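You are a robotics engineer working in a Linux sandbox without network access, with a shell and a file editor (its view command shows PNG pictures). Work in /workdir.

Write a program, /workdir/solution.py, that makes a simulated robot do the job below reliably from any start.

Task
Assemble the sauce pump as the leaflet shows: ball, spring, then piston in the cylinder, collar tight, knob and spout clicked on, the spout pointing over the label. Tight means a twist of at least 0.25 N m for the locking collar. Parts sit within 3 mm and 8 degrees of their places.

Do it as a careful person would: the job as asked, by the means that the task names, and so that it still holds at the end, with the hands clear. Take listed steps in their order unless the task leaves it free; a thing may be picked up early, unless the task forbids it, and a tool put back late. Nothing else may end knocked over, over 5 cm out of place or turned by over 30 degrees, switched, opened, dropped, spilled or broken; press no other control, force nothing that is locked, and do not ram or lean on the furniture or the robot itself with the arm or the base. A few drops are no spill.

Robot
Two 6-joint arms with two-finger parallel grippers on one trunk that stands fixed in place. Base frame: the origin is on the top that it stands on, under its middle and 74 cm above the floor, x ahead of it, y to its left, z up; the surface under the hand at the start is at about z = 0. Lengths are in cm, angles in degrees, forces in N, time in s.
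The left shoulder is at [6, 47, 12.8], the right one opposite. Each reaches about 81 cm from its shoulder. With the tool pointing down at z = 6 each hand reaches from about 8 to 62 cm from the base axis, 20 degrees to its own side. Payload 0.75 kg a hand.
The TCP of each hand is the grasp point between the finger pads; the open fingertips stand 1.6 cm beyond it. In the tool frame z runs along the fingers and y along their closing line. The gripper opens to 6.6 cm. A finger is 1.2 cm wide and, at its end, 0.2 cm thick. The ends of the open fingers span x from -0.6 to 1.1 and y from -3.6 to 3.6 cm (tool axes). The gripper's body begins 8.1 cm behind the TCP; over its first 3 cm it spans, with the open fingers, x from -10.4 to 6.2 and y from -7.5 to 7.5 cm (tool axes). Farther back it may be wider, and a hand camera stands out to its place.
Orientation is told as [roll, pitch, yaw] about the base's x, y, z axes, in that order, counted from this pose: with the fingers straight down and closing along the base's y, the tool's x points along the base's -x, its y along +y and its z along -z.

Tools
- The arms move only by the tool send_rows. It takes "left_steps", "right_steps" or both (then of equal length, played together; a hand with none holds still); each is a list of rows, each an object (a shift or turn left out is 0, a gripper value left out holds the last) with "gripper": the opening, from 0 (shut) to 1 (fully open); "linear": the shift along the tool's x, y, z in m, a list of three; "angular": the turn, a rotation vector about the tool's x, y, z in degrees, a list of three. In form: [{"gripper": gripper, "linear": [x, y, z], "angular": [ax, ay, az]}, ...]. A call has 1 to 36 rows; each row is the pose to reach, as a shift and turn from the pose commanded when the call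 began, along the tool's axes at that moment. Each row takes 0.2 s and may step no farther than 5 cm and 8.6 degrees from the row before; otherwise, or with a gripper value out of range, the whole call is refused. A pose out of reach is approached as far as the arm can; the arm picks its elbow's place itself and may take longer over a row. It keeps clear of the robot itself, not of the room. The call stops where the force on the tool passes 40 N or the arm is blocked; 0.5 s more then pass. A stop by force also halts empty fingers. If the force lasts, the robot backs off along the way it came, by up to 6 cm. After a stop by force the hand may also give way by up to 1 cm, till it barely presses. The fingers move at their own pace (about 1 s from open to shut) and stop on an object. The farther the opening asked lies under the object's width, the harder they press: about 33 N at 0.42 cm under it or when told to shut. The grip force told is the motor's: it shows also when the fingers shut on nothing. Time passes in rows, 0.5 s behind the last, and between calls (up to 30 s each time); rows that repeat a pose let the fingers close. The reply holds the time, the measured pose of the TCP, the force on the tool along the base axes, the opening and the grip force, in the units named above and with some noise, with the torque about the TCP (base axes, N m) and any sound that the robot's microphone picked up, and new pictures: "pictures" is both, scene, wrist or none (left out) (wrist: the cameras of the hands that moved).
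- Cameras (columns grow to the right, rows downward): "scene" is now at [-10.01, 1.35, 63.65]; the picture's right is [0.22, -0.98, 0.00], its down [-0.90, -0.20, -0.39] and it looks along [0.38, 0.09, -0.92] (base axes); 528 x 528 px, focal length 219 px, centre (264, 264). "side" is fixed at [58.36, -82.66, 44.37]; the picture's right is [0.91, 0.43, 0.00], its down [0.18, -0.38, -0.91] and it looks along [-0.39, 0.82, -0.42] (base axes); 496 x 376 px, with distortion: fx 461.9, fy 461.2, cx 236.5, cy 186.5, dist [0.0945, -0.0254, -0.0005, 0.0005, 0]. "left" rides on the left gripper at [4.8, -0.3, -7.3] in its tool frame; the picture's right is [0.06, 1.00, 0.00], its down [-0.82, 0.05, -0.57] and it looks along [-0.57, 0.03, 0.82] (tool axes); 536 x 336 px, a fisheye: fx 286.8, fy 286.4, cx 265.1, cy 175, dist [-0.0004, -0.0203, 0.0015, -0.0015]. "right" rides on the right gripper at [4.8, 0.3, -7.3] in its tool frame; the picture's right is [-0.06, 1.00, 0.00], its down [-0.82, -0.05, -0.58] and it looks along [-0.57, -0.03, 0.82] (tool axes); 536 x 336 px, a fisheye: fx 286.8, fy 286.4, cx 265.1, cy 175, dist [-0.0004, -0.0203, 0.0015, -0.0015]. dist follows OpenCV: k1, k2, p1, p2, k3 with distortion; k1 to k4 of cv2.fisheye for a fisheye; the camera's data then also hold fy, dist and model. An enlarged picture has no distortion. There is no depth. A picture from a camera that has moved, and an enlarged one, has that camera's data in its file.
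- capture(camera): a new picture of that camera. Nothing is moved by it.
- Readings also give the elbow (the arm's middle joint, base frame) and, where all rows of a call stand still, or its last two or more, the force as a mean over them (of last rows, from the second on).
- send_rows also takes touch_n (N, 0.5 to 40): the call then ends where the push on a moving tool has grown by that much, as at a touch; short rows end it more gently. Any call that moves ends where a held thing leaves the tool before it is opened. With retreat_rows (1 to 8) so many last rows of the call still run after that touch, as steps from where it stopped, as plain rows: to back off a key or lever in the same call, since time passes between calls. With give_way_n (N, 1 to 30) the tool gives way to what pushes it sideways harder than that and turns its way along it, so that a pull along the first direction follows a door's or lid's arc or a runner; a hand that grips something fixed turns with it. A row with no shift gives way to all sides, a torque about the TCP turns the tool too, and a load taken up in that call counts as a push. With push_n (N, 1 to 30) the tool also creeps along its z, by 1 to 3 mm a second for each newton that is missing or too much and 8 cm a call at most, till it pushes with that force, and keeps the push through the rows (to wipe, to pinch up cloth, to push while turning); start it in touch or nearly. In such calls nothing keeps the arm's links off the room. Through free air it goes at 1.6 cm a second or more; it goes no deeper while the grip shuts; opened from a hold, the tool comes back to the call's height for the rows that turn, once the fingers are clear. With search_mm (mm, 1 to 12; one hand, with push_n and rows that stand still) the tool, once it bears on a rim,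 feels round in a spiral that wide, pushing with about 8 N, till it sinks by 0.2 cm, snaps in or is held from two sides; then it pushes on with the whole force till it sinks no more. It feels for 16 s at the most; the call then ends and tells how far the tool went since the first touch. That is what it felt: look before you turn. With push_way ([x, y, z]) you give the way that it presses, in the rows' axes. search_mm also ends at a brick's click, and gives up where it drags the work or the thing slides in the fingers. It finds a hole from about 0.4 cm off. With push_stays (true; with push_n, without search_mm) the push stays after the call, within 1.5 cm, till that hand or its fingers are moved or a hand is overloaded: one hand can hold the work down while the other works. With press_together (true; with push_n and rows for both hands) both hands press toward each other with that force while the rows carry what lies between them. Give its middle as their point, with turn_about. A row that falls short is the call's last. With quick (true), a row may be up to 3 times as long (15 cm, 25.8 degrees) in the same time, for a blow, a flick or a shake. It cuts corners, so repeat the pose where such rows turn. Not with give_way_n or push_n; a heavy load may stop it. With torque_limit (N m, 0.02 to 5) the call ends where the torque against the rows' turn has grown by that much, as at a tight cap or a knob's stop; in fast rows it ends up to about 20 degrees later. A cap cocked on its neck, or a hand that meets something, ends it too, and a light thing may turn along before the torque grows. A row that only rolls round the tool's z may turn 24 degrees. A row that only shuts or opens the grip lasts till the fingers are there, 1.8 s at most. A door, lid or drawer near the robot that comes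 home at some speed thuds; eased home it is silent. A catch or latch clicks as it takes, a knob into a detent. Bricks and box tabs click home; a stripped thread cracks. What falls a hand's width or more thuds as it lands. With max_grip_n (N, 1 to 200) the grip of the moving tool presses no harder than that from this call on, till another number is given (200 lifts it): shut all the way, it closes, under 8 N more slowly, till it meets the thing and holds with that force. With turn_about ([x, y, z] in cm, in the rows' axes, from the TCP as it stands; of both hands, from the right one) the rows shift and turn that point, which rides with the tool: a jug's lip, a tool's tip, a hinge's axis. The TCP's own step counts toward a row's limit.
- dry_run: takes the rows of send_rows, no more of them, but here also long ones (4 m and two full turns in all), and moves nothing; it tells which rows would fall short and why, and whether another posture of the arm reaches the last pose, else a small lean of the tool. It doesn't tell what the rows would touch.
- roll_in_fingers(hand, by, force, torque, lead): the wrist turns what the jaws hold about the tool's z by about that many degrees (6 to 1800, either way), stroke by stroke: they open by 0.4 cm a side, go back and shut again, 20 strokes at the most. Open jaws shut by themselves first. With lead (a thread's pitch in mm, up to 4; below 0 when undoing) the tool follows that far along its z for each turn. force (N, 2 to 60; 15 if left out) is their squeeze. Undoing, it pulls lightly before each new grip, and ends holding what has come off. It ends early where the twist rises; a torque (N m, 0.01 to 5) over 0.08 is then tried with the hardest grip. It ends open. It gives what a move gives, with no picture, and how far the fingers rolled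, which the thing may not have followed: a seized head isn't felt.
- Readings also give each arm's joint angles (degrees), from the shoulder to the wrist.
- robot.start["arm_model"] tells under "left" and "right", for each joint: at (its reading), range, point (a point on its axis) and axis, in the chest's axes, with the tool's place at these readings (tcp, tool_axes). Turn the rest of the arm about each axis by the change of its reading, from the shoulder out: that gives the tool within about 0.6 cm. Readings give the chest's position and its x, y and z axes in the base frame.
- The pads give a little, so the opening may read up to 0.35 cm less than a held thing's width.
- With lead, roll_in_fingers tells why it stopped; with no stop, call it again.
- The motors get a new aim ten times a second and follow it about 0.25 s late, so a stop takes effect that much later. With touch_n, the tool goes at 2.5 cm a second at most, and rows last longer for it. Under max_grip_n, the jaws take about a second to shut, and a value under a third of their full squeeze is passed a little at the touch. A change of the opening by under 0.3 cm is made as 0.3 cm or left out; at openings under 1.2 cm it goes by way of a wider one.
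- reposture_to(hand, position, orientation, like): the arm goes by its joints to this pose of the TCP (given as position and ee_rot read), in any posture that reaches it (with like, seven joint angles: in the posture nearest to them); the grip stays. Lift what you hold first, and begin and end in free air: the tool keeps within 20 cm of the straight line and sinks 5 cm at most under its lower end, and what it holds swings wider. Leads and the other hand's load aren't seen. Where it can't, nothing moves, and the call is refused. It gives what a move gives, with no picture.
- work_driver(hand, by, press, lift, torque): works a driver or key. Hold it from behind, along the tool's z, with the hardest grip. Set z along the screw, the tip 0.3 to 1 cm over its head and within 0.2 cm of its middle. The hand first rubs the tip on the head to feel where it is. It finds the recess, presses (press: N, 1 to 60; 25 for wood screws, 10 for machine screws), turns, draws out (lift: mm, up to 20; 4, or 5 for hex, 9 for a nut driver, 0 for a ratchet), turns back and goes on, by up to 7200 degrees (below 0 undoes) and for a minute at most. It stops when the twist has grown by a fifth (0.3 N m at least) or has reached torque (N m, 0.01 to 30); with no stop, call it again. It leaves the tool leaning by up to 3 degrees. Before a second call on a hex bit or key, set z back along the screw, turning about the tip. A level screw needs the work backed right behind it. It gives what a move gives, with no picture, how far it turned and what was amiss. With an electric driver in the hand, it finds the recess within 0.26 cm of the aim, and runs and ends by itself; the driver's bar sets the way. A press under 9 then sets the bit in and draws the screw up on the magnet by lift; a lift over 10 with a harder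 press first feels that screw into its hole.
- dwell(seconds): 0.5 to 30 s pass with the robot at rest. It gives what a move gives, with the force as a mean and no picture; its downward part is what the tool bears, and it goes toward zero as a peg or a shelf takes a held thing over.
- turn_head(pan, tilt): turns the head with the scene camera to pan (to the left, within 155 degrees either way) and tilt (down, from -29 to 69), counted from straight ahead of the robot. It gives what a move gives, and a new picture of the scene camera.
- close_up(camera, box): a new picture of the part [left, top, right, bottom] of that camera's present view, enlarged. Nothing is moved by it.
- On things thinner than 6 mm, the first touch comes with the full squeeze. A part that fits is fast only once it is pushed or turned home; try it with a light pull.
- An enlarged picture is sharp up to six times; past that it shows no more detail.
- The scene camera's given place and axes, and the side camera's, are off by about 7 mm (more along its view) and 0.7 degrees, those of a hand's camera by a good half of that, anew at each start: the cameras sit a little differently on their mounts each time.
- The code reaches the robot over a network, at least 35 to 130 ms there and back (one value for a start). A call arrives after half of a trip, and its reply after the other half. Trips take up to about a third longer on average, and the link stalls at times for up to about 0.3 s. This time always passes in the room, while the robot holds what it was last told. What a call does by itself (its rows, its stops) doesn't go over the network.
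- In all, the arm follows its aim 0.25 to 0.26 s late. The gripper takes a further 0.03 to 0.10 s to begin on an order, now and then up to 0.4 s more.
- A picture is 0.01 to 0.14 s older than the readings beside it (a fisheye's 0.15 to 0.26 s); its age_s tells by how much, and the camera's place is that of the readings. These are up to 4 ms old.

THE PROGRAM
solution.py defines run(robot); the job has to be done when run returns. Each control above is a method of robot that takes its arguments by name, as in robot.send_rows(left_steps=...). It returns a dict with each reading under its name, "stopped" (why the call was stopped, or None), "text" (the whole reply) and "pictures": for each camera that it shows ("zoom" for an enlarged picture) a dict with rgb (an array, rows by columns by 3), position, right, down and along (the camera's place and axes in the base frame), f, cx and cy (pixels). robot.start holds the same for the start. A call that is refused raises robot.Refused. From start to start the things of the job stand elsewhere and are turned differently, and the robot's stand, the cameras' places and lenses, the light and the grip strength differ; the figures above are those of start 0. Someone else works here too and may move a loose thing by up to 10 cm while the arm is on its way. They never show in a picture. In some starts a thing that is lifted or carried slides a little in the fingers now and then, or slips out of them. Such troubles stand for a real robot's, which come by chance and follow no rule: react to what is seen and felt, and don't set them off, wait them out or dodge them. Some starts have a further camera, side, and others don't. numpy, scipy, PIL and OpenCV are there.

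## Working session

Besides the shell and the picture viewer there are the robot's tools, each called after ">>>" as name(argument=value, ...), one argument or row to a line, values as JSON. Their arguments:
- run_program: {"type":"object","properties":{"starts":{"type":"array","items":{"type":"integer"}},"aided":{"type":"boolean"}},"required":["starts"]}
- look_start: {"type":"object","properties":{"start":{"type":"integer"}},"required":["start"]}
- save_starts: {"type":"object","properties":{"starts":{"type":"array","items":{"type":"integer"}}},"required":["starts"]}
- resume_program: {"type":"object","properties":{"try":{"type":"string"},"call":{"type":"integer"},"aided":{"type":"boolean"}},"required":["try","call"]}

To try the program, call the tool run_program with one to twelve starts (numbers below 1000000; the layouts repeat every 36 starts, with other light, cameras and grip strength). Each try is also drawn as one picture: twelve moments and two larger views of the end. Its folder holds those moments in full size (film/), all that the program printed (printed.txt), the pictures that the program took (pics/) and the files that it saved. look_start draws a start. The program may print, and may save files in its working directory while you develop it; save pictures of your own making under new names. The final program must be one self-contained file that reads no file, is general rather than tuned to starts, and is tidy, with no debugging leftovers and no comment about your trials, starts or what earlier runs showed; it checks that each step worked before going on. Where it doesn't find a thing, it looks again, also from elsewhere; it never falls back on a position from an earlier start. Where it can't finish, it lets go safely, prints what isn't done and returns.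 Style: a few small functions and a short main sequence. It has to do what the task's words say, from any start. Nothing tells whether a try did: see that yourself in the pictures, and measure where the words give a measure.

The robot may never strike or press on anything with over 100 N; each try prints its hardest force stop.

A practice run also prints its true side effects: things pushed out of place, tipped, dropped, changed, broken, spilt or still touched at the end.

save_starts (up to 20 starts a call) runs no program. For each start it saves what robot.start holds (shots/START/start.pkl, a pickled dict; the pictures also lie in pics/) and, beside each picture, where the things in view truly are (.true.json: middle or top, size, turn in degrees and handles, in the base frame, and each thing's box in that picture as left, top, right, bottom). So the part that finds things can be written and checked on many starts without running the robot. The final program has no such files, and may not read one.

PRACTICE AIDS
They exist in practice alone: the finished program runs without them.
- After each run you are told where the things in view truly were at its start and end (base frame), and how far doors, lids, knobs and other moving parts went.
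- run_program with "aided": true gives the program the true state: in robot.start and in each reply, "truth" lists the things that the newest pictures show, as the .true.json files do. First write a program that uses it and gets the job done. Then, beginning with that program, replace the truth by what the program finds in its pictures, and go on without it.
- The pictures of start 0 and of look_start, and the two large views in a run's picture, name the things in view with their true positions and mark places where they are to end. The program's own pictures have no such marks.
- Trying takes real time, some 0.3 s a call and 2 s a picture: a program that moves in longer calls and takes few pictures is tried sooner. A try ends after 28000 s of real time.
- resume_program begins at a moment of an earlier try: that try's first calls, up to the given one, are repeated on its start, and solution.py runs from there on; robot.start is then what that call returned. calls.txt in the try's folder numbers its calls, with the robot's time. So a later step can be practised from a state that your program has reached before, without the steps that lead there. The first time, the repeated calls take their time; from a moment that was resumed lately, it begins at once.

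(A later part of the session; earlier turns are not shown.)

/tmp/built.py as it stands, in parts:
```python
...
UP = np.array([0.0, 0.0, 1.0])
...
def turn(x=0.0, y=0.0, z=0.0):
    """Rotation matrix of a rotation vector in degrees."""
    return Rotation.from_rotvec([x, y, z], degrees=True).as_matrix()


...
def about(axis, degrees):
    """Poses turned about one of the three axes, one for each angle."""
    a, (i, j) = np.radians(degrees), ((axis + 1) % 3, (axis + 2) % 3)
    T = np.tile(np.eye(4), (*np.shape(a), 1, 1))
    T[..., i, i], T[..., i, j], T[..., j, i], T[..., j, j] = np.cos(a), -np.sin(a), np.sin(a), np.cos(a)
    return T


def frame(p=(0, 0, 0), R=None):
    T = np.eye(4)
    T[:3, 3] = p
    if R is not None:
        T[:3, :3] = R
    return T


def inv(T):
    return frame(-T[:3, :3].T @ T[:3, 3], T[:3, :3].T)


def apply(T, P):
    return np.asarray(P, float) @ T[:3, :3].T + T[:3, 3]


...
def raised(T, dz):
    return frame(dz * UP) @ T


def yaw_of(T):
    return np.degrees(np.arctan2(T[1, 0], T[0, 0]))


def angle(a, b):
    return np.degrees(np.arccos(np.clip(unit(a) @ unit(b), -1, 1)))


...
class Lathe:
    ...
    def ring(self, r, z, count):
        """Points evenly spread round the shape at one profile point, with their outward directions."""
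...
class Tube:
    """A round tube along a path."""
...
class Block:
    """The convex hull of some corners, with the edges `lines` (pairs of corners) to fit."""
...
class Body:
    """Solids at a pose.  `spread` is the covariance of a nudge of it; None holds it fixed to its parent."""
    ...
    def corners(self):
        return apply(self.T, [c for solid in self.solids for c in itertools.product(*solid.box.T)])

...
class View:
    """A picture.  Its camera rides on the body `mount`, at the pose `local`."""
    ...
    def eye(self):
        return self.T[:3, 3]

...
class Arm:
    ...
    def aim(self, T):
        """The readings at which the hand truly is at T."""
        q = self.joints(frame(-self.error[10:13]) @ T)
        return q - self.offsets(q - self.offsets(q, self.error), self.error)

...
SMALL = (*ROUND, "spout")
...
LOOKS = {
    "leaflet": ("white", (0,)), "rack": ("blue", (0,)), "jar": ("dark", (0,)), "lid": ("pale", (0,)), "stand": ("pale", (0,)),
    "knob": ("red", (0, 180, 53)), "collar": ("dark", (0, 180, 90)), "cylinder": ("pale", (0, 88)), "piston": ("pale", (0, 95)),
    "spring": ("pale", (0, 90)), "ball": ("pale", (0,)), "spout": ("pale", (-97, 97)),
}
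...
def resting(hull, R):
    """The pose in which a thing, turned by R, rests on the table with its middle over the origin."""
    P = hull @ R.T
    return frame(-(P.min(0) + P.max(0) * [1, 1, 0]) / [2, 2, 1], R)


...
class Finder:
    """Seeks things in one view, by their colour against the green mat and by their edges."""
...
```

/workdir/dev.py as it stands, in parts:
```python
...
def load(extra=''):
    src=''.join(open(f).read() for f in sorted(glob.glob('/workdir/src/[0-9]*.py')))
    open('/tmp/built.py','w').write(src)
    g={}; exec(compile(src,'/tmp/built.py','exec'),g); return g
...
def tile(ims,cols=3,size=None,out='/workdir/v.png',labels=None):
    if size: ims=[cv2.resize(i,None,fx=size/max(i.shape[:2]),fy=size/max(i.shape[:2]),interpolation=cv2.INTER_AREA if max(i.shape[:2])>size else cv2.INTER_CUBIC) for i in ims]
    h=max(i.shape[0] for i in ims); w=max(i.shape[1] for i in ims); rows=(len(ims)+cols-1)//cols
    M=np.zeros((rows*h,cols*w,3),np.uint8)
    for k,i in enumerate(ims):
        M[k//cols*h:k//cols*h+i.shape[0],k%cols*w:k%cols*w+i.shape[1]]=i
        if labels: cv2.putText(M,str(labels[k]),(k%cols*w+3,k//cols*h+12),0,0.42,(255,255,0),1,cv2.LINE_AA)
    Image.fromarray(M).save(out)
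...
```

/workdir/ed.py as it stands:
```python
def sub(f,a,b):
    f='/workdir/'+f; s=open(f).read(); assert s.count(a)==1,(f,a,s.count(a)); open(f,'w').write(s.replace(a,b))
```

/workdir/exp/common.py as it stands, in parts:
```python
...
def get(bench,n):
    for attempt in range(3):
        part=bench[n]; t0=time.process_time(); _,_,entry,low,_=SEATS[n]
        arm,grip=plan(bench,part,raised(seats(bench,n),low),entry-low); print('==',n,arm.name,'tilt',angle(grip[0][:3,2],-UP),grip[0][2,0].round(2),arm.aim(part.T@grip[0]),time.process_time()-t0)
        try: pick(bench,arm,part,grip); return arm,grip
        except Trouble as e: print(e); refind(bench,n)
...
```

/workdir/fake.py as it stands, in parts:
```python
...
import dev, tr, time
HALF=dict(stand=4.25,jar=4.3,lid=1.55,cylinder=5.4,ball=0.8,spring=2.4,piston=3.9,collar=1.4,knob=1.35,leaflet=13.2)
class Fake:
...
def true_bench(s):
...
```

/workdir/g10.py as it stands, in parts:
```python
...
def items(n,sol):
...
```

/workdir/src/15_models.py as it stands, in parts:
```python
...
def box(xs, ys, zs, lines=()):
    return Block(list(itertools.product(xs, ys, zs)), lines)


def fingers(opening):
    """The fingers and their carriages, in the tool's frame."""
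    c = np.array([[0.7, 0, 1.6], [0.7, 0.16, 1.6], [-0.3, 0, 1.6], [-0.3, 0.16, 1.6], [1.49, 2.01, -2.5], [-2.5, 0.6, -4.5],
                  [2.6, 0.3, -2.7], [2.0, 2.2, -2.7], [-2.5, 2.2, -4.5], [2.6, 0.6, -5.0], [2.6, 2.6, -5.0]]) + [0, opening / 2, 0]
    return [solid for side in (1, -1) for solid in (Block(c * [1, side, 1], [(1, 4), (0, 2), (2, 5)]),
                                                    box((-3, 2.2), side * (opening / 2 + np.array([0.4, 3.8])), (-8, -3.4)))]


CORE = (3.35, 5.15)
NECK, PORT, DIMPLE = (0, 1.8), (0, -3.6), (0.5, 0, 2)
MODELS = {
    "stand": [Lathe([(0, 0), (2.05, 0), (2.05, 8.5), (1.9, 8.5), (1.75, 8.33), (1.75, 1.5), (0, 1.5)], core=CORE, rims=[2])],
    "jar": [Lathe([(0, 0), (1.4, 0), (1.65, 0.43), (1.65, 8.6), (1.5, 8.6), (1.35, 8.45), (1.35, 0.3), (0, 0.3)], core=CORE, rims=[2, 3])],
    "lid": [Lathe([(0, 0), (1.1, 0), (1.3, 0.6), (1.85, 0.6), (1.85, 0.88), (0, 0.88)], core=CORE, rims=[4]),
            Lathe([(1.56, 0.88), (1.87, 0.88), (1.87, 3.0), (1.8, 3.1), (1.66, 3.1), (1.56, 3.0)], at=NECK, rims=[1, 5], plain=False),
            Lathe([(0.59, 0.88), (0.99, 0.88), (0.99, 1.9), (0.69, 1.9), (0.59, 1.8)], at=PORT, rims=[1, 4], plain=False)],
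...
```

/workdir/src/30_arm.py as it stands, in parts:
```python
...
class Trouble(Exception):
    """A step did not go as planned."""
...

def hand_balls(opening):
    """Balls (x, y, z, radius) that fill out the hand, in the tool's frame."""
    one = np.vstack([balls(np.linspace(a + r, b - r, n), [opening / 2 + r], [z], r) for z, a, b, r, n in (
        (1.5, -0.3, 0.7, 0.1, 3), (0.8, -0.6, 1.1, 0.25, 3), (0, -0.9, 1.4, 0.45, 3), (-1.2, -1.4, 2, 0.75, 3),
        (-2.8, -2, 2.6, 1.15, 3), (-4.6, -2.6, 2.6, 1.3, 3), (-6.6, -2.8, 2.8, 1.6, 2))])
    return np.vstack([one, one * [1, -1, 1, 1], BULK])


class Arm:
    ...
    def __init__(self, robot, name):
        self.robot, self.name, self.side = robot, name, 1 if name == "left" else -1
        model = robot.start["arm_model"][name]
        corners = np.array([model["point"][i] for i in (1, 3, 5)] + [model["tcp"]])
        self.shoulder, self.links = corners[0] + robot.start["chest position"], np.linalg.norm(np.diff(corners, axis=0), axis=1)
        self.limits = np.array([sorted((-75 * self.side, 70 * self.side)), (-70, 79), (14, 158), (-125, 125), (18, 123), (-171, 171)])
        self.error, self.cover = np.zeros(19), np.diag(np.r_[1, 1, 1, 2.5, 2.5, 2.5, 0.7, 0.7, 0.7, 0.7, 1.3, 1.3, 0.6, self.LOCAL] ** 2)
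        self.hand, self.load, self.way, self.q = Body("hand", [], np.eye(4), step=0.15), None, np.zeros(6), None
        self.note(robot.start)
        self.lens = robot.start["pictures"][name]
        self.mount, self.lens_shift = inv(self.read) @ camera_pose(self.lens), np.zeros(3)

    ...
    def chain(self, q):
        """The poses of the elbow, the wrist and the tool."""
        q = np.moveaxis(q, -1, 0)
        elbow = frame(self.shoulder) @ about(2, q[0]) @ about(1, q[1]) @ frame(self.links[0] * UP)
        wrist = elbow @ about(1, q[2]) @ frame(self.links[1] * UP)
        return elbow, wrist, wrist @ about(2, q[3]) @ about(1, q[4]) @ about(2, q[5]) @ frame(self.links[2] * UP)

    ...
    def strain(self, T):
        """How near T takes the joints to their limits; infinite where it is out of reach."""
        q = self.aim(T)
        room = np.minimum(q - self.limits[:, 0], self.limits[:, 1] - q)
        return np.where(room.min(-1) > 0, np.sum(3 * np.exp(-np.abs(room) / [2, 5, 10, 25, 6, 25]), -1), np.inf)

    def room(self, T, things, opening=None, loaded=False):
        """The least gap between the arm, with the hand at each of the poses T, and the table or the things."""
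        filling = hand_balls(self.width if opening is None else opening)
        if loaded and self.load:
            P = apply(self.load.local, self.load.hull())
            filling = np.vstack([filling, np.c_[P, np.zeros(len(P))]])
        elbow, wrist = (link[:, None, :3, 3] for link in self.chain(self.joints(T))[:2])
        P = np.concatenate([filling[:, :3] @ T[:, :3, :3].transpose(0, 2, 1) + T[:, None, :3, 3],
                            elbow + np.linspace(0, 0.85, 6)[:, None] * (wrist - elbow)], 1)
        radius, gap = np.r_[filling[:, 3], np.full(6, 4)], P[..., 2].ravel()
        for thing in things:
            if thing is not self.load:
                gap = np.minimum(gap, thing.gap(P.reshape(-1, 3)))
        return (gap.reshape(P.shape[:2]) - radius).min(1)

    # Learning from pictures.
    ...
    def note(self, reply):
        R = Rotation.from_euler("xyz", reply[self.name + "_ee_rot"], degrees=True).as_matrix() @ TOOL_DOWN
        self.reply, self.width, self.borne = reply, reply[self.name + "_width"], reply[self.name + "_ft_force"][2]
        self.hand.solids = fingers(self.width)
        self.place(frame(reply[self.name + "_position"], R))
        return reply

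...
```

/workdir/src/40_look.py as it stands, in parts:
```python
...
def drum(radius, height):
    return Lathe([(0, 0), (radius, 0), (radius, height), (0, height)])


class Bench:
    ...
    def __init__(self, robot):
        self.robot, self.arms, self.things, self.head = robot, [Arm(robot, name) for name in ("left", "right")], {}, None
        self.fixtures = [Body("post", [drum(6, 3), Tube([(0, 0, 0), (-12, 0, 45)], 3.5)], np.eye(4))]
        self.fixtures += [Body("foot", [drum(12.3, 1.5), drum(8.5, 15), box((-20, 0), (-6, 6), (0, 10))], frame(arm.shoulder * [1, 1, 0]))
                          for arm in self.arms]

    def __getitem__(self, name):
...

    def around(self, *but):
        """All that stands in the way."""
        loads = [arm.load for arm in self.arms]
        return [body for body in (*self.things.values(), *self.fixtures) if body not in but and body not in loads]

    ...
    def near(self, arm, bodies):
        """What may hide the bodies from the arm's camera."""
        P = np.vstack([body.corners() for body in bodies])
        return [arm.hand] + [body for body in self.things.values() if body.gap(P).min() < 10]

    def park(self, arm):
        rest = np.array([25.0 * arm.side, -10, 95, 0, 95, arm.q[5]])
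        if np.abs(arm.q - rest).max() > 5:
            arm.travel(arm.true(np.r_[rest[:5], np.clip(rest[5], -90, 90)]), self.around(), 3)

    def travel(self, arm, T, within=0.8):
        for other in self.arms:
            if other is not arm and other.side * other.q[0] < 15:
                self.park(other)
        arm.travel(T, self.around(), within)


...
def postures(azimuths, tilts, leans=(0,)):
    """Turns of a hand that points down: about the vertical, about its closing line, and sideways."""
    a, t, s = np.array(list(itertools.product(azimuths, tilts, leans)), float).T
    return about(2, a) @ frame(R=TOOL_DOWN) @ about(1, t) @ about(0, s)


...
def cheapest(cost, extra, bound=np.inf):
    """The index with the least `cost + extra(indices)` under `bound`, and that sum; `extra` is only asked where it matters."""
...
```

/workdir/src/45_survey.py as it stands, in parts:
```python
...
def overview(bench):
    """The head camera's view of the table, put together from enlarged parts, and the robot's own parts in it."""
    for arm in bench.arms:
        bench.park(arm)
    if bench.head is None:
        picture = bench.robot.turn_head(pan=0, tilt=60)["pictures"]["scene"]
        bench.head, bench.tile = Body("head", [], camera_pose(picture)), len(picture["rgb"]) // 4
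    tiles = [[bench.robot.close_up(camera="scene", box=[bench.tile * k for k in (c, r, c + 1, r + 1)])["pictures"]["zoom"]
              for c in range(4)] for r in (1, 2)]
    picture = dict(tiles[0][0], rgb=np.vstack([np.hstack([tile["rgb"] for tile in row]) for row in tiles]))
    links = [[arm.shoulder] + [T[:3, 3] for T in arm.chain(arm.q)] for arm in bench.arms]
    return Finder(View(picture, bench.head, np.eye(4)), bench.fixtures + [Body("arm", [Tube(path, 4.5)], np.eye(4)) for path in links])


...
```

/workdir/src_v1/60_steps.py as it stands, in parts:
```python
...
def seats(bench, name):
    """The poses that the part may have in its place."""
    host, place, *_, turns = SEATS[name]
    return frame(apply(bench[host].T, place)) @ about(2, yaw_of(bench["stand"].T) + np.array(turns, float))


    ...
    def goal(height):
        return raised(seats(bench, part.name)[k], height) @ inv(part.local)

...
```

```bash
cd /workdir; cp -r src src_v2; cat > src/50_plan.py <<'E'

# ---------------------------------------------------------------- choosing grips and places

ANY_WAY = range(0, 360, 15)


def grips(name, point, width, opening, depth, tilts, azimuths=ANY_WAY, axes=None):
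    """Ways to take a part: the pads meet it at `point`, `depth` behind the fingertips, and the hand meets it nowhere else."""
    G = frame(point, axes) @ postures(azimuths, tilts) @ frame((-0.2, 0, depth - 1.6))
    if name in SMALL:
        filling = np.vstack([hand_balls(width), hand_balls(opening)])
        G = G[(thing(name).gap(carried(G, filling).reshape(-1, 3)).reshape(len(G), -1) - filling[:, 3]).min(1) > -0.05]
    return G, width, opening


def wall_grips(x, y, z):
    return grips("wall", (x, y, z), 0.3, 2.6, 0.8, range(-50, 51, 10), (90, 270) if abs(y) <= CORE[1] else (0, 180))


def lean(most, least=0, step=10):
    return [tilt for tilt in range(-most, most + 1, step) if abs(tilt) >= least]


# The grips with which a part is brought to its seat, and further ones for merely picking it up.
GRIPS = {
    "jar": [wall_grips(*point, 7.9) for point in ((4.85, 0), (-4.85, 0), (0, 6.65), (0, -6.65))],
    "lid": [grips("lid", (*NECK, 2.2), 3.74, 5.8, 0.8, lean(60))],
    "cylinder": [grips("cylinder", (0, 0, 10.25), 3.6, 5.6, 0.55, lean(90))],
    "ball": [grips("ball", (0, 0, 0.8), 1.6, 3.2, 0.35, lean(70))],
    "spring": [grips("spring", (0, 0, 4.0), 1.94, 3.8, 0.6, lean(90))],
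    "piston": [grips("piston", (0, 0, 6.8), 0.98, 3.4, 0.9, lean(90))],
    "collar": [grips("collar", (0, 0, 1.6), 5.0, 6.6, 0.9, lean(70))],
    "knob": [grips("knob", (0, 0, 1.8), 4.0, 6.0, 0.8, lean(70))],
    "spout": [grips("spout", (0, 0, 5.3), 1.06, 2.8, 0.7, lean(20), (90, 270))],
}
SPARE_GRIPS = {
    "lid": [grips("lid", (0, 0, 0.7), 10.4, 6.6, 0.3, ())],
    "cylinder": [grips("wall", (0, 0, 4.5), 2.84, 4.6, 0.7, lean(135, 45, 15))],
    "spring": [grips("spring", (0, 0, 1.2), 1.94, 3.6, 0.5, lean(180, 60, 15))],
    "piston": [grips("piston", (0, 0, 0.9), 2.1, 3.8, 0.6, lean(180, 60, 15))],
    "collar": [grips("collar", (0, 0, 1.0), 5.0, 6.6, 0.8, lean(180, 60, 15))],
    "knob": [grips("knob", (0, 0, 1.7), 4.0, 6.0, 0.6, lean(180, 60, 15))],
    "spout": [grips("spout", (0, 0, 2.0), 1.88, 3.2, 0.5, lean(150, 30)), grips("spout", (0, 0, 3.9), 1.06, 2.2, 0.3, lean(150, 30, 15))]
    + [grips("spout", (0, y, 5.9), 1.06, 2.4, 0.3, lean(150, 30, 15), axes=turn(x=90)) for y in (-2.2, -4)],
}
del SPARE_GRIPS["lid"]
FORCES = {"spring": 10, "ball": 15}

# part: its host, its place in the host's frame, how high above that it starts to enter and is let go, its possible turns
SEATS = {
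    "jar": ("stand", (0, 0, 1.4), 7.1, 0.3, (0, 180)),
    "lid": ("jar", (0, 0, 7.97), 0.63, 0, (0,)),
    "cylinder": ("lid", (*NECK, -6.53), 9.6, 0.2, ANY_WAY),
    "ball": ("cylinder", (0, 0, 0.4), 10.45, 10.25, ANY_WAY),
    "spring": ("cylinder", (0, 0, 2.4), 8.4, 5.3, ANY_WAY),
    "piston": ("cylinder", (0, 0, 7.2), 3.6, 0, ANY_WAY),
    "collar": ("cylinder", (0, 0, 8.57), 6.4, 0.8, ANY_WAY),
    "knob": ("piston", (0, 0, 6.8), 1.0, 0, ANY_WAY),
    "spout": ("lid", (*PORT, 0.7), 1.2, 0.1, (0,)),
}
MEETINGS = np.vstack([frame((x, y, 28)) @ postures(range(0, 360, 30), lean(75, 0, 15), lean(60, 0, 30)) for x in (20, 30) for y in (-10, 0, 10)])


def crowding(room, least):
    return np.where(room > least, 4 * np.exp(least - np.maximum(room, least)), np.inf)


def back(distance):
    return frame((0, 0, -distance))


def seats(bench, name):
    """The poses that the part may have in its place."""
    host, place, entry, _, turns = SEATS[name]
    poses = about(2, yaw_of(bench["stand"].T) + np.array(turns, float))
    if name == "ball":
        poses = np.array([frame(0.8 * UP) @ a @ about(1, tilt) @ b @ back(0.8) for tilt in (0, 25, 50) for a in poses[::2] for b in poses[::2]])
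    return frame(apply(bench[host].T, place + entry * UP) - entry * UP) @ poses


def awkwardness(arm, T, *others):
    """The cost of working with the hand at the poses T, and of passing through the others."""
    return np.maximum.reduce([arm.strain(pose) for pose in (T, *others)]) + 4 * (1 + T[..., 2, 2]) + 40 * T[..., 2, 1] ** 2


def placings(bench, arm, part, way, goals, rise, dues=0):
    """For each grip of one kind: the least cost of bringing the part to one of the goals, and the index of that goal."""
    G, width, opening = way
    ends = goals[None] @ G[:, None]
    cost, every = awkwardness(arm, ends, raised(ends, rise + 2.5)) + dues, np.arange(len(G))
    best = np.argsort(cost, 1)[:, :5 if len(G) > 1 else None]
    ends, cost = ends[every[:, None], best], cost[every[:, None], best]
    fine = np.isfinite(cost)
    if fine.any():
        cost[fine] += crowding(arm.room(ends[fine], bench.around(part), (width + opening) / 2), -0.25)
    return cost.min(1), best[every, cost.argmin(1)]


def best_grip(bench, part, prospects):
    """The cost, arm, grip, route and sequel for taking the part where it lies.

    A prospect is an arm, a kind of grips, what each of them costs later on, the route that follows and each grip's sequel.
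    """
    best, things = (np.inf, None, None, None, None), bench.around(part)
    for arm, (G, width, opening), later, route, sequels in prospects:
        some = np.flatnonzero((later < best[0]) & ((part.T @ G)[:, 2, 2] < -0.2))
        T = part.T @ G[some]
        cost = later[some] + awkwardness(arm, T, T @ back(6), raised(T, 5)) + 2 * np.maximum(T[:, 2, 0], 0) + bench.whim(len(T))

        def crowd(few):
            room = np.minimum(*[arm.room(T[few] @ back(d), things, opening, floor=-9) for d in (0, 2.5)])
            return crowding(room, 0.1) + crowding(5 * arm.room(T[few], [], opening), -0.3)

        k, cost = cheapest(cost, crowd, best[0])
        if k is not None:
            best = (cost, arm, (G[some[k]], width, opening), route, sequels[some[k]])
    return best


def all_grips(part):
    return GRIPS[part.name] + SPARE_GRIPS.get(part.name, [])


def to_seat(bench, part):
    """The prospects of bringing the part straight to its seat."""
    _, _, entry, low, _ = SEATS[part.name]
    goals = raised(seats(bench, part.name), low)
    return [(arm, way, placings(bench, arm, part, way, goals, entry - low)[0], "seat", way[0]) for arm in bench.arms for way in GRIPS[part.name]]


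def to_other_hand(bench, part, direct):
    """The prospects of passing the part to the hand that brings it to its seat."""
    prospects = []
    for (taker, (G, _, opening), later, *_), way in itertools.product(direct, SPARE_GRIPS.get(part.name, [])):
        some, filling = np.argsort(later)[:24], hand_balls(way[2])
        P = carried(way[0], filling).reshape(-1, 3)
        room = np.array([(Body("hand", fingers(opening) + [PALM], G[k]).gap(P).reshape(len(way[0]), -1) - filling[:, 3]).min(1) for k in some])
        cost = later[some, None] + crowding(room, 0.3) + 10
        prospects.append((bench.partner(taker), way, cost.min(0), "hand", G[some[cost.argmin(0)]]))
    return prospects


def free_places(bench, part):
    """Poses in which the part could rest at free places on the table, and how unsafely it would."""
    hull, others, sites = part.hull(), bench.around(part), []
    grid = np.array([(x, y, 1.0) for x in range(14, 50, 3) for y in range(-39, 40, 3)])
    room = np.min([np.minimum(other.gap(grid), 20) for other in others], 0) - np.linalg.norm(np.ptp(hull[:, :2], axis=0)) / 2.4
    for k in np.argsort(np.abs(grid[:, 1]) + np.abs(grid[:, 0] - 28) - 4 * np.minimum(room, 7)):
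        if room[k] > 2.5 and len(sites) < 8 and all(np.linalg.norm(grid[k] - site) > 8 for site in sites):
            sites.append(grid[k] - UP)
    tilts = list(dict.fromkeys([*LOOKS[part.name][1], 0]))
    rests = np.array([resting(hull, turn(z=yaw) @ turn(y=tilt)) for tilt in tilts for yaw in range(0, 360, 45)])
    return np.array([frame(site) @ rests for site in sites]).reshape(-1, 4, 4), np.tile(np.repeat(12.0 * np.arange(len(tilts)), 8), len(sites))


def to_table(bench, part, onward=()):
    """The prospects of setting the part down, where it suits the prospects `onward`."""
    (poses, dues), here = free_places(bench, part), part.local
    for k in range(len(poses) if onward else 0):
        part.T = poses[k]
        dues[k] += 15 + min(best_grip(bench, part, onward)[0], 60)
    part.local = here
    found = [(arm, way, *placings(bench, arm, part, way, poses, 2, dues)) for arm in bench.arms for way in all_grips(part) if len(poses)]
    return [(arm, way, cost, "table", poses[goal]) for arm, way, cost, goal in found]


def plan(bench, part):
    """The best way for the part toward its seat: straight, by way of the other hand, or by way of the table."""
    prospects = to_seat(bench, part)
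    if best_grip(bench, part, prospects)[0] > 20:
        prospects += to_other_hand(bench, part, prospects)
    if best_grip(bench, part, prospects)[0] > 35:
        prospects += to_table(bench, part, prospects)
    return best_grip(bench, part, prospects)


def plan_meeting(bench, giver, G):
    """The pose in which a hand best offers its load to the other hand's grip G."""
    taker, ends = bench.partner(giver), MEETINGS @ giver.load.local @ G
    apart = giver.side * ((MEETINGS - ends) @ back(18))[:, 1, 3]
    cost = sum(np.maximum(arm.strain(T), arm.strain(T @ back(6))) + 4 * (1 + T[:, 2, 2]) for arm, T in ((giver, MEETINGS), (taker, ends)))
    k = cheapest(cost + crowding(apart / 3, 2), lambda few: crowding(np.minimum(
        giver.room(MEETINGS[few], bench.around(), loaded=True), taker.room(ends[few], bench.around())), 3))[0]
    if k is None:
        raise Trouble(f"the hands find no place to pass the {giver.load.name}")
    return MEETINGS[k]


def plan_shift(bench):
    """The shift of the stand that brings it within easy reach of the arms, and the parts that lie in its way."""
    stand, others = bench["stand"], bench.around(bench["stand"])
    fetchers = [min(bench.arms, key=lambda arm: np.linalg.norm(arm.shoulder - bench["ball"].p))] if "ball" in bench.things else bench.arms
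    shifts = np.array([(0.0, 0, 0)] + [d * turn(z=a)[:, 0] for d in (3, 4.5, 6, 8, 10, 13, 16, 20, 24) for a in range(0, 360, 10)])
    length, rim = np.linalg.norm(shifts, axis=1), apply(stand.T, MODELS["stand"][0].ring(2.05, 0.5, 40)[0])
    tolls = np.array([8 if other.name in SEATS and other.name != "ball" else np.inf for other in others])

    def reach(point, hands, heights, arms):
        poses = np.array([frame(shift) @ stand.T @ frame((*point, 0)) @ hands for shift in shifts])
        return np.min([awkwardness(arm, *[raised(poses, z) for z in heights]).min(1) for arm in arms], 0)

    def gaps(shift):
        return np.array([[min(other.gap(rim + share * shift).min(), 9) for other in others] for share in np.linspace(0, 1, 9)])

    def blocked(gap):
        return np.any(gap < np.minimum(gap[0] - 0.2, 1.5), 0)

    def crowd(gap):
        return np.where(blocked(gap), tolls, np.maximum(np.minimum(gap[0], 6) - gap[-1], 0) / 2).sum()

    cost = (2 * reach(NECK, postures(range(0, 360, 90), (0,)), (13, 22), bench.arms) + reach(PORT, postures((90, 270), (0,)), (15, 21), bench.arms)
            + reach(NECK, postures(range(0, 360, 30), lean(40, 0, 20)), (14, 19), fetchers) + 0.25 * length + 3 * (length > 0))
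    shift = shifts[cheapest(cost, lambda few: np.array([crowd(gaps(shift)) for shift in shifts[few]]))[0] or 0]
    return shift, list(itertools.compress(others, blocked(gaps(shift))))
E
python3 - <<'E'
import re
from ed import sub
sub('src/50_plan.py','''    "lid": [grips("lid", (0, 0, 0.7), 10.4, 6.6, 0.3, ())],\n''','')
sub('src/50_plan.py','''del SPARE_GRIPS["lid"]\n''','')
sub('src/30_arm.py','''    def room(self, T, things, opening=None, loaded=False):''','''    def room(self, T, things, opening=None, loaded=False, floor=0.0):''')
sub('src/30_arm.py','''        P = np.concatenate([filling[:, :3] @ T[:, :3, :3].transpose(0, 2, 1) + T[:, None, :3, 3],
                            elbow + np.linspace(0, 0.85, 6)[:, None] * (wrist - elbow)], 1)
        radius, gap = np.r_[filling[:, 3], np.full(6, 4)], P[..., 2].ravel()
        for thing in things:
            if thing is not self.load:
                gap = np.minimum(gap, thing.gap(P.reshape(-1, 3)))
        return (gap.reshape(P.shape[:2]) - radius).min(1)
''','''        P = np.concatenate([carried(T, filling), elbow + np.linspace(0, 0.85, 6)[:, None] * (wrist - elbow)], 1).reshape(-1, 3)
        gap = np.min([P[:, 2] - floor] + [body.gap(P) for body in things if body is not self.load], 0)
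        return (gap.reshape(len(T), -1) - np.r_[filling[:, 3], np.full(6, 4)]).min(1)

    def bulk(self):
        """The arm as something that stands in the way."""
        joints = apply(inv(self.hand.T), [self.shoulder] + [T[:3, 3] for T in self.chain(self.q)[:2]])
        return Body("arm", [*fingers(self.width), PALM, Tube(joints, 4.5)], self.hand.T)
''')
sub('src/30_arm.py','''def hand_balls(opening):''','''def carried(T, P):
    """The points P as carried by each of the poses T."""
    return P[:, :3] @ T[:, :3, :3].transpose(0, 2, 1) + T[:, None, :3, 3]


def hand_balls(opening):''')
sub('src/30_arm.py','''        self.note(robot.start)
''','''        self.held_width, self.opening, self.ready = 0.0, 0.0, False
        self.note(robot.start)
''')
sub('src/15_models.py','''CORE = (3.35, 5.15)''','''PALM = Block([(x, y, z) for x, wide in ((-10.6, 3.6), (-3.2, 7.7), (3.2, 7.7), (6.4, 2)) for y in (-wide, wide) for z in (-8, -16)])
CORE = (3.35, 5.15)''')
sub('src/40_look.py','''        self.fixtures += [Body("foot", [drum(12.3, 1.5), drum(8.5, 15), box((-20, 0), (-6, 6), (0, 10))], frame(arm.shoulder * [1, 1, 0]))
                          for arm in self.arms]
''','''        plate = Block([turn(z=a) @ [10.8, y, z] for a in range(0, 360, 90) for y in (-4.5, 4.5) for z in (0, 1.2)])
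        self.fixtures += [Body("foot", [plate, drum(7.5, 15), box((-20, 0), (-6, 6), (0, 10))], frame(arm.shoulder * [1, 1, 0])) for arm in self.arms]
        self.failures, self.rng = 0, np.random.default_rng(0)
''')
sub('src/40_look.py','''    def around(self, *but):''','''    def whim(self, count):
        """Costs by chance, so that a step that has failed is tried in another way."""
        return self.rng.uniform(0, 3 * self.failures, count)

    def partner(self, arm):
        return self.arms[arm is self.arms[0]]

    def around(self, *but):''')
sub('src/40_look.py','''        return [arm.hand] + [body for body in self.things.values() if body.gap(P).min() < 10]''','''        return [arm.hand] + [body for body in (*self.things.values(), self.partner(arm).hand) if body.gap(P).min() < 10]''')
sub('src/40_look.py','''np.clip(rest[5], -90, 90)]), self.around(), 3)''','''np.clip(rest[5], -90, 90)]), self.around() + [self.partner(arm).bulk()], 3)''')
sub('src/40_look.py','''        for other in self.arms:
            if other is not arm and other.side * other.q[0] < 15:
                self.park(other)
        arm.travel(T, self.around(), within)''','''        other = self.partner(arm)
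        if other.side * other.q[0] < 15 and not other.load:
            self.park(other)
        arm.travel(T, self.around() + [other.bulk()] + [other.load] * bool(other.load), within)''')
sub('src/45_survey.py','''    links = [[arm.shoulder] + [T[:3, 3] for T in arm.chain(arm.q)] for arm in bench.arms]
    return Finder(View(picture, bench.head, np.eye(4)), bench.fixtures + [Body("arm", [Tube(path, 4.5)], np.eye(4)) for path in links])''',
'''    return Finder(View(picture, bench.head, np.eye(4)), bench.fixtures + [arm.bulk() for arm in bench.arms])''')
E
cat > feas.py <<'E'
from fake import *
def one(s):
    b=true_bench(s); t0=time.process_time(); sh,bl=plan_shift(b); p0=b['stand'].p.copy(); o=''
    if len(bl):
        lane=Body('lane',[Block(np.vstack([b['stand'].corners(),b['stand'].corners()+sh]))],np.eye(4)); b.fixtures.append(lane)
        for p in bl:
            c,arm,g,route,seq=best_grip(b,p,to_table(b,p)); o+=f'[{p.name} {c:.0f}]'
            if arm: p.T=seq
        b.fixtures.pop()
    b['stand'].T=frame(sh)@b['stand'].T
    o=f'{s:2d} st{p0[:2].round()} shift{sh[:2].round()} {o} | '
    for n in SEATS:
        p=b[n]; x=''
        for k in range(3):
            c,arm,g,route,seq=plan(b,p)
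            if arm is None: x+='STUCK'; break
            x+=f'{arm.name[0]}{c:.0f}w{g[1]:.0f}t{angle((p.T@g[0])[:3,2],-UP):.0f}{route[0]}>'
            if route=='hand':
                arm.load=p; old=p.local; p.local=inv(g[0])
                try: T=plan_meeting(b,arm,seq); x+=f'({arm.strain(T):.0f},{b.partner(arm).strain(T@p.local@seq):.0f})'
                except Trouble: x+='NOMEET'
                arm.load=None; p.local=old
            if route!='table': break
            p.T=seq
        if k or c>10: o+=f'{n[:3]} {x} '
        p.parent=b[SEATS[n][0]]; p.T=seats(b,n)[0]
    return o+f'{time.process_time()-t0:.0f}s'
if __name__=='__main__':
    from multiprocessing import Pool
    print({n:[len(g[0]) for g in GRIPS[n]+SPARE_GRIPS.get(n,[])] for n in GRIPS})
    for o in Pool(2).imap(one,[int(a) for a in sys.argv[1:]] or range(36)): print(o,flush=True)
E
export OMP_NUM_THREADS=1; (time timeout 560 python3 feas.py) 2>&1 | tail -45
```

```text
{'jar': [22, 22, 22, 22], 'lid': [312], 'cylinder': [456, 336], 'ball': [360], 'spring': [456, 432], 'piston': [456, 432], 'collar': [360, 432], 'knob': [360, 432], 'spout': [10, 510, 162, 264, 255]}
 0 st[ 37. -12.] shift[0. 0.]  | spo r30w2t3t>l12w2t13h>(0,0) 12s
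 1 st[29. -4.] shift[0. 0.]  | spo r17w2t23h>(0,0) 6s
 2 st[19. -5.] shift[6. 0.]  | spo r19w1t8h>(0,0) 5s
 3 st[27. -7.] shift[0. 0.]  | spo r31w1t22t>l12w2t13h>(0,0) 12s
 4 st[ 12. -26.] shift[ 3. -1.]  | spo r30w2t3t>l12w2t13h>(0,0) 11s
 5 st[22.  5.] shift[0. 0.]  | spo r19w1t30h>(0,0) 6s
 6 st[23. 10.] shift[0. 0.]  | spo r14w2t13h>(0,0) 5s
 7 st[20. -3.] shift[0. 0.]  | spo r16w2t3h>(0,0) 6s
 8 st[ 19. -10.] shift[0. 0.]  | 5s
 9 st[22. -1.] shift[0. 0.]  | spo r12w2t3h>(0,0) 6s
10 st[ 17. -20.] shift[0. 0.]  | spo l14w2t13h>(0,0) 4s
11 st[30. -7.] shift[0. 0.]  | spo r36w1t7t>l12w2t13h>(0,0) 13s
12 st[19. -4.] shift[0. 0.]  | spo r14w2t13h>(1,0) 5s
13 st[15.  1.] shift[7. 4.]  | spo r14w2t7h>(1,0) 6s
14 st[18. -8.] shift[0. 0.]  | spo r30w2t3t>l12w2t13h>(0,0) 12s
15 st[18. -1.] shift[3. 0.]  | spo r18w1t8h>(0,0) 6s
16 st[ 37. -11.] shift[0. 0.]  | spo r36w1t10t>l12w2t3h>(0,0) 12s
17 st[35. -9.] shift[0. 0.]  | spo r38w1t17t>l12w2t13h>(0,0) 12s
18 st[15.  1.] shift[ 4. 12.] [lid 2] | spo r13w2t3h>(1,0) 6s
19 st[48.  2.] shift[-10.   8.] [knob inf] | kno STUCK spo r13w2t3h>(0,0) 13s
20 st[25. -6.] shift[0. 0.]  | spo r14w2t3h>(0,0) 5s
21 st[21. 31.] shift[  3. -16.] [jar 2] | spo r15w1t8h>(0,0) 5s
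22 st[24. 12.] shift[0. 0.]  | spo r17w1t8h>(0,0) 5s
23 st[29.  9.] shift[0. 0.]  | spo r14w2t13h>(0,0) 5s
24 st[20. -3.] shift[0. 0.]  | spo r12w2t3h>(0,0) 6s
25 st[22.  8.] shift[0. 0.]  | spo r16w2t3h>(1,0) 5s
26 st[27. 12.] shift[0. 0.]  | spo r14w2t7h>(0,0) 5s
27 st[19. 26.] shift[ 3. -8.]  | spo r12w2t3h>(0,0) 5s
28 st[35. 10.] shift[0. 0.]  | spo r14w2t13h>(0,0) 5s
29 st[24. -0.] shift[0. 0.]  | spo STUCK 14s
30 st[24. -2.] shift[0. 0.]  | spo r16w2t3h>(0,0) 5s
31 st[17. -7.] shift[6. 1.]  | spo r32w1t22t>l12w2t13h>(0,0) 12s
32 st[22. -7.] shift[0. 0.]  | spo r17w2t3h>(0,0) 5s
33 st[ 36. -12.] shift[0. 0.]  | spo r31w2t3t>l12w2t13h>(0,0) 11s
34 st[23.  2.] shift[0. 0.]  | spo r13w2t13h>(0,0) 5s
35 st[42.  9.] shift[-3.  3.]  | spo r14w2t13h>(0,0) 5s

real	2m16.853s
user	4m20.740s
sys	0m8.377s
```

```bash
cd /workdir; python3 -c "
import pickle
s=pickle.load(open('shots/29/start.pkl','rb')); m=s['arm_model']['right']
for k,v in m.items(): print(k,v)
"; grep -l "\[6, -25, 8\]" runs/*/printed.txt | head -1 | xargs cut -c1-420 | head -14
```

```text
at [0.01, -3.89, 0.0, 99.01, 0.11, 85.45, -0.21]
range [[-175.0, 175.0], [-104.0, 70.0], [0.0, 0.0], [2.0, 178.0], [-175.0, 175.0], [-105.0, 126.0], [-175.0, 175.0]]
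point [[6.0, -47.0, -4.8], [6.0, -47.0, 0.0], [6.0, -47.0, 0.0], [9.91, -47.0, 30.34], [29.83, -47.0, 28.55], [39.79, -46.99, 27.66], [39.68, -46.97, 17.19]]
axis [[0.0, 0.0, 1.0], [-0.0002, 1.0, 0.0], [0.0, 0.0, 0.0], [-0.0002, 1.0, 0.0], [0.996, 0.0002, -0.0892], [0.0, 1.0, 0.0019], [-0.0099, 0.0019, -1.0]]
slides [False, False, False, False, False, False, False]
tcp [39.6, -46.95, 7.69]
tool_axes [[-1.0, -0.003, 0.0091], [-0.0029, 1.0, 0.002], [-0.0091, 0.0019, -1.0]]
[15, -20, 20] [ 0.  0. 80.] -> every row is in reach ['every row is in reach']
[10, -20, 20] [ 0.  0. 80.] -> right hand would fall short: row 1 (row 1: the arm would meet the robot's body; short by 2.8 cm and 6.0 degrees; no clear posture reaches the last pose from here; it does with the tool turned by [-9.0, 12.0, 0.0] degrees about the base axes) ['right hand would fall short']
[6, -25, 8] [ 0.  0. 80.] -> right hand would fall short: row 1 (row 1: the arm would meet the robot's body; short by 7.4 cm and 9.0 degrees; no clear posture reaches the last pose from here; it does with the tool turned by [2.0, 15.0, 1.0] degrees about the base axes) ['right hand would fall short']
[0, -15, 8] [ 0.  0. 80.] -> right hand would fall short: row 1 (row 1: the arm would meet the robot's body; short by 15.4 cm and 16.0 degrees; no clear posture reaches the last pose from here) ['right hand would fall short']
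[15, 0, 20] [ 0.  0. 80.] -> right hand would fall short: row 1 (row 1: the arm would meet the robot's body; short by 3.8 cm and 5.0 degrees; no clear posture reaches the last pose from here; it does with the tool turned by [2.0, 15.0, 1.0] degrees about the base axes) ['right hand would fall short']
[12, 0, 10] [ 0.  0. 80.] -> right hand would fall short: row 1 (row 1: the arm would meet the robot's body; short by 8.0 cm and 9.0 degrees; no clear posture reaches the last pose from here; it does with the tool turned by [5.0, 30.0, 1.0] degrees about the base axes) ['right hand would fall short']
[60, 0, 20] [ 0.  0. 80.] -> right hand would fall short: row 1 (row 1: the arm is stretched; short by 18.3 cm and 14.0 degrees; no clear posture reaches the last pose from here) ['right hand would fall short']
refused it found no way there; nothing moved
clock: 7.2
left_position: [30.18, 46.98, 23.73]
left_ee_rot: [-0.7, 0.6, 0.0]
left_ft_force: [9.1, -1.1, 2.1]
left_ft_torque: [0.01, -0.29, 0.05]
left_width: 6.6
```

```bash
cd /workdir; export OMP_NUM_THREADS=1; python3 - <<'E'
from ed import sub
sub('src/50_plan.py','def free_places(bench, part):','def free_places(bench, part, avoid):')
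sub('src/50_plan.py','part.hull(), bench.around(part), []','part.hull(), bench.around(part) + avoid, []')
sub('src/50_plan.py','def to_table(bench, part, onward=()):','def to_table(bench, part, onward=(), avoid=()):')
sub('src/50_plan.py','free_places(bench, part), part.local','free_places(bench, part, list(avoid)), part.local')
sub('feas.py','; b.fixtures.append(lane)','')
sub('feas.py','to_table(b,p)','to_table(b,p,avoid=[lane])')
sub('feas.py','        b.fixtures.pop()\n','')
E
cat > p4.py <<'E'
from fake import *
s=29
b=true_bench(s)
for n in list(SEATS)[:-1]: p=b[n]; p.parent=b[SEATS[n][0]]; p.T=seats(b,n)[0]
part=b['spout']; things=b.around(part); arm=b.arms[1]
for G,w,o in all_grips(part)+[grips("spout", (0, y, 5.9), 1.06, 2.4, 0.1, lean(150, 30, 5), axes=turn(x=90)) for y in (-1.5,-2.2, -4)]:
    T=part.T@G; q=arm.aim(T); ok=(T[:,2,2]<-0.2)&(np.abs(T[:,2,1])<0.3)
    fl=arm.room(T,[],o); th=arm.room(T,things,o,floor=-9)
    for k in [k for k in np.argsort(q[:,0]) if ok[k] and fl[k]>-0.25][:3]: print(w,o,q[k].round(),'lean',angle(T[k,:3,2],-UP).round(),'camup',T[k,2,0].round(1),'floor',fl[k].round(2),'things',th[k].round(1),T[k,:3,3])
E
python3 p4.py; python3 feas.py 19
```

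```text
1.88 3.2 [83. 41. 89. 19. 87. -1.] lean 40.0 camup 0.6 floor -0.05 things 0.6 [  3.86 -14.32   1.75]
1.88 3.2 [ 83.  40.  89.  19.  87. 179.] lean 40.0 camup -0.6 floor -0.05 things 2.9 [  3.82 -14.64   1.99]
1.88 3.2 [ 83.  47.  82.  19.  97. 179.] lean 49.0 camup -0.7 floor -0.06 things 1.9 [  3.85 -14.47   1.89]
1.06 2.2 [ 82.  43.  84.  18.  89. 180.] lean 40.0 camup -0.6 floor -0.0 things 2.3 [  4.45 -12.73   1.91]
1.06 2.2 [82. 44. 83. 18. 89. -0.] lean 40.0 camup 0.6 floor -0.0 things 0.8 [  4.49 -12.41   1.68]
1.06 2.2 [82. 33. 95. 19. 73. -1.] lean 27.0 camup 0.4 floor 0.06 things 2.9 [  4.46 -12.68   1.88]
1.06 2.4 [ 78.  28. 106.  38.  56.  73.] lean 31.0 camup 0.5 floor -0.08 things 2.4 [  3.26 -10.81   1.57]
1.06 2.4 [  79.   28.  106.   38.   56. -107.] lean 31.0 camup -0.5 floor -0.08 things 2.5 [  2.94 -10.69   1.77]
1.06 2.4 [ 86.  27. 102.  20.  55.  92.] lean 17.0 camup 0.3 floor -0.0 things 1.8 [  2.99 -10.7    1.75]
1.06 2.4 [ 74.  33. 108.  55.  60.  56.] lean 45.0 camup 0.7 floor -0.13 things 1.7 [  1.76 -10.38   1.32]
1.06 2.4 [  75.   32.  108.   55.   60. -123.] lean 45.0 camup -0.7 floor -0.13 things 1.9 [  1.5  -10.27   1.6 ]
1.06 2.4 [ 81.  29. 105.  38.  55.  75.] lean 31.0 camup 0.5 floor -0.08 things 1.4 [  1.54 -10.28   1.57]
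1.06 2.4 [ 82.  27. 104.  26.  56.  85.] lean 21.0 camup 0.3 floor 0.16 things 2.5 [  3.83 -10.94   1.88]
1.06 2.4 [ 85.  27. 103.  20.  56.  91.] lean 17.0 camup 0.3 floor 0.19 things 2.3 [  3.71 -10.9    1.94]
1.06 2.4 [ 85.  27. 102.  20.  56. -88.] lean 17.0 camup -0.3 floor 0.19 things 2.4 [  3.35 -10.78   2.04]
1.06 2.4 [ 73.  31. 107.  48.  60.  61.] lean 41.0 camup 0.6 floor 0.04 things 1.8 [  3.54 -10.9    1.56]
1.06 2.4 [ 75.  29. 107.  43.  58.  67.] lean 36.0 camup 0.6 floor 0.06 things 2.5 [  3.46 -10.86   1.66]
1.06 2.4 [  76.   29.  106.   43.   58. -113.] lean 36.0 camup -0.6 floor 0.06 things 2.8 [  3.15 -10.74   1.88]
1.06 2.4 [ 74.  32. 108.  54.  60.  57.] lean 45.0 camup 0.7 floor 0.01 things 1.5 [  1.9  -10.41   1.46]
1.06 2.4 [  74.   32.  108.   54.   61. -123.] lean 45.0 camup -0.7 floor 0.01 things 2.0 [  1.64 -10.29   1.74]
1.06 2.4 [ 76.  31. 107.  50.  58.  62.] lean 41.0 camup 0.6 floor 0.04 things 1.8 [  1.82 -10.37   1.56]
{'jar': [22, 22, 22, 22], 'lid': [312], 'cylinder': [456, 336], 'ball': [360], 'spring': [456, 432], 'piston': [456, 432], 'collar': [360, 432], 'knob': [360, 432], 'spout': [10, 510, 162, 264, 255]}
19 st[48.  2.] shift[-10.   8.] [knob 2] | spo r13w2t3h>(0,0) 6s
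```

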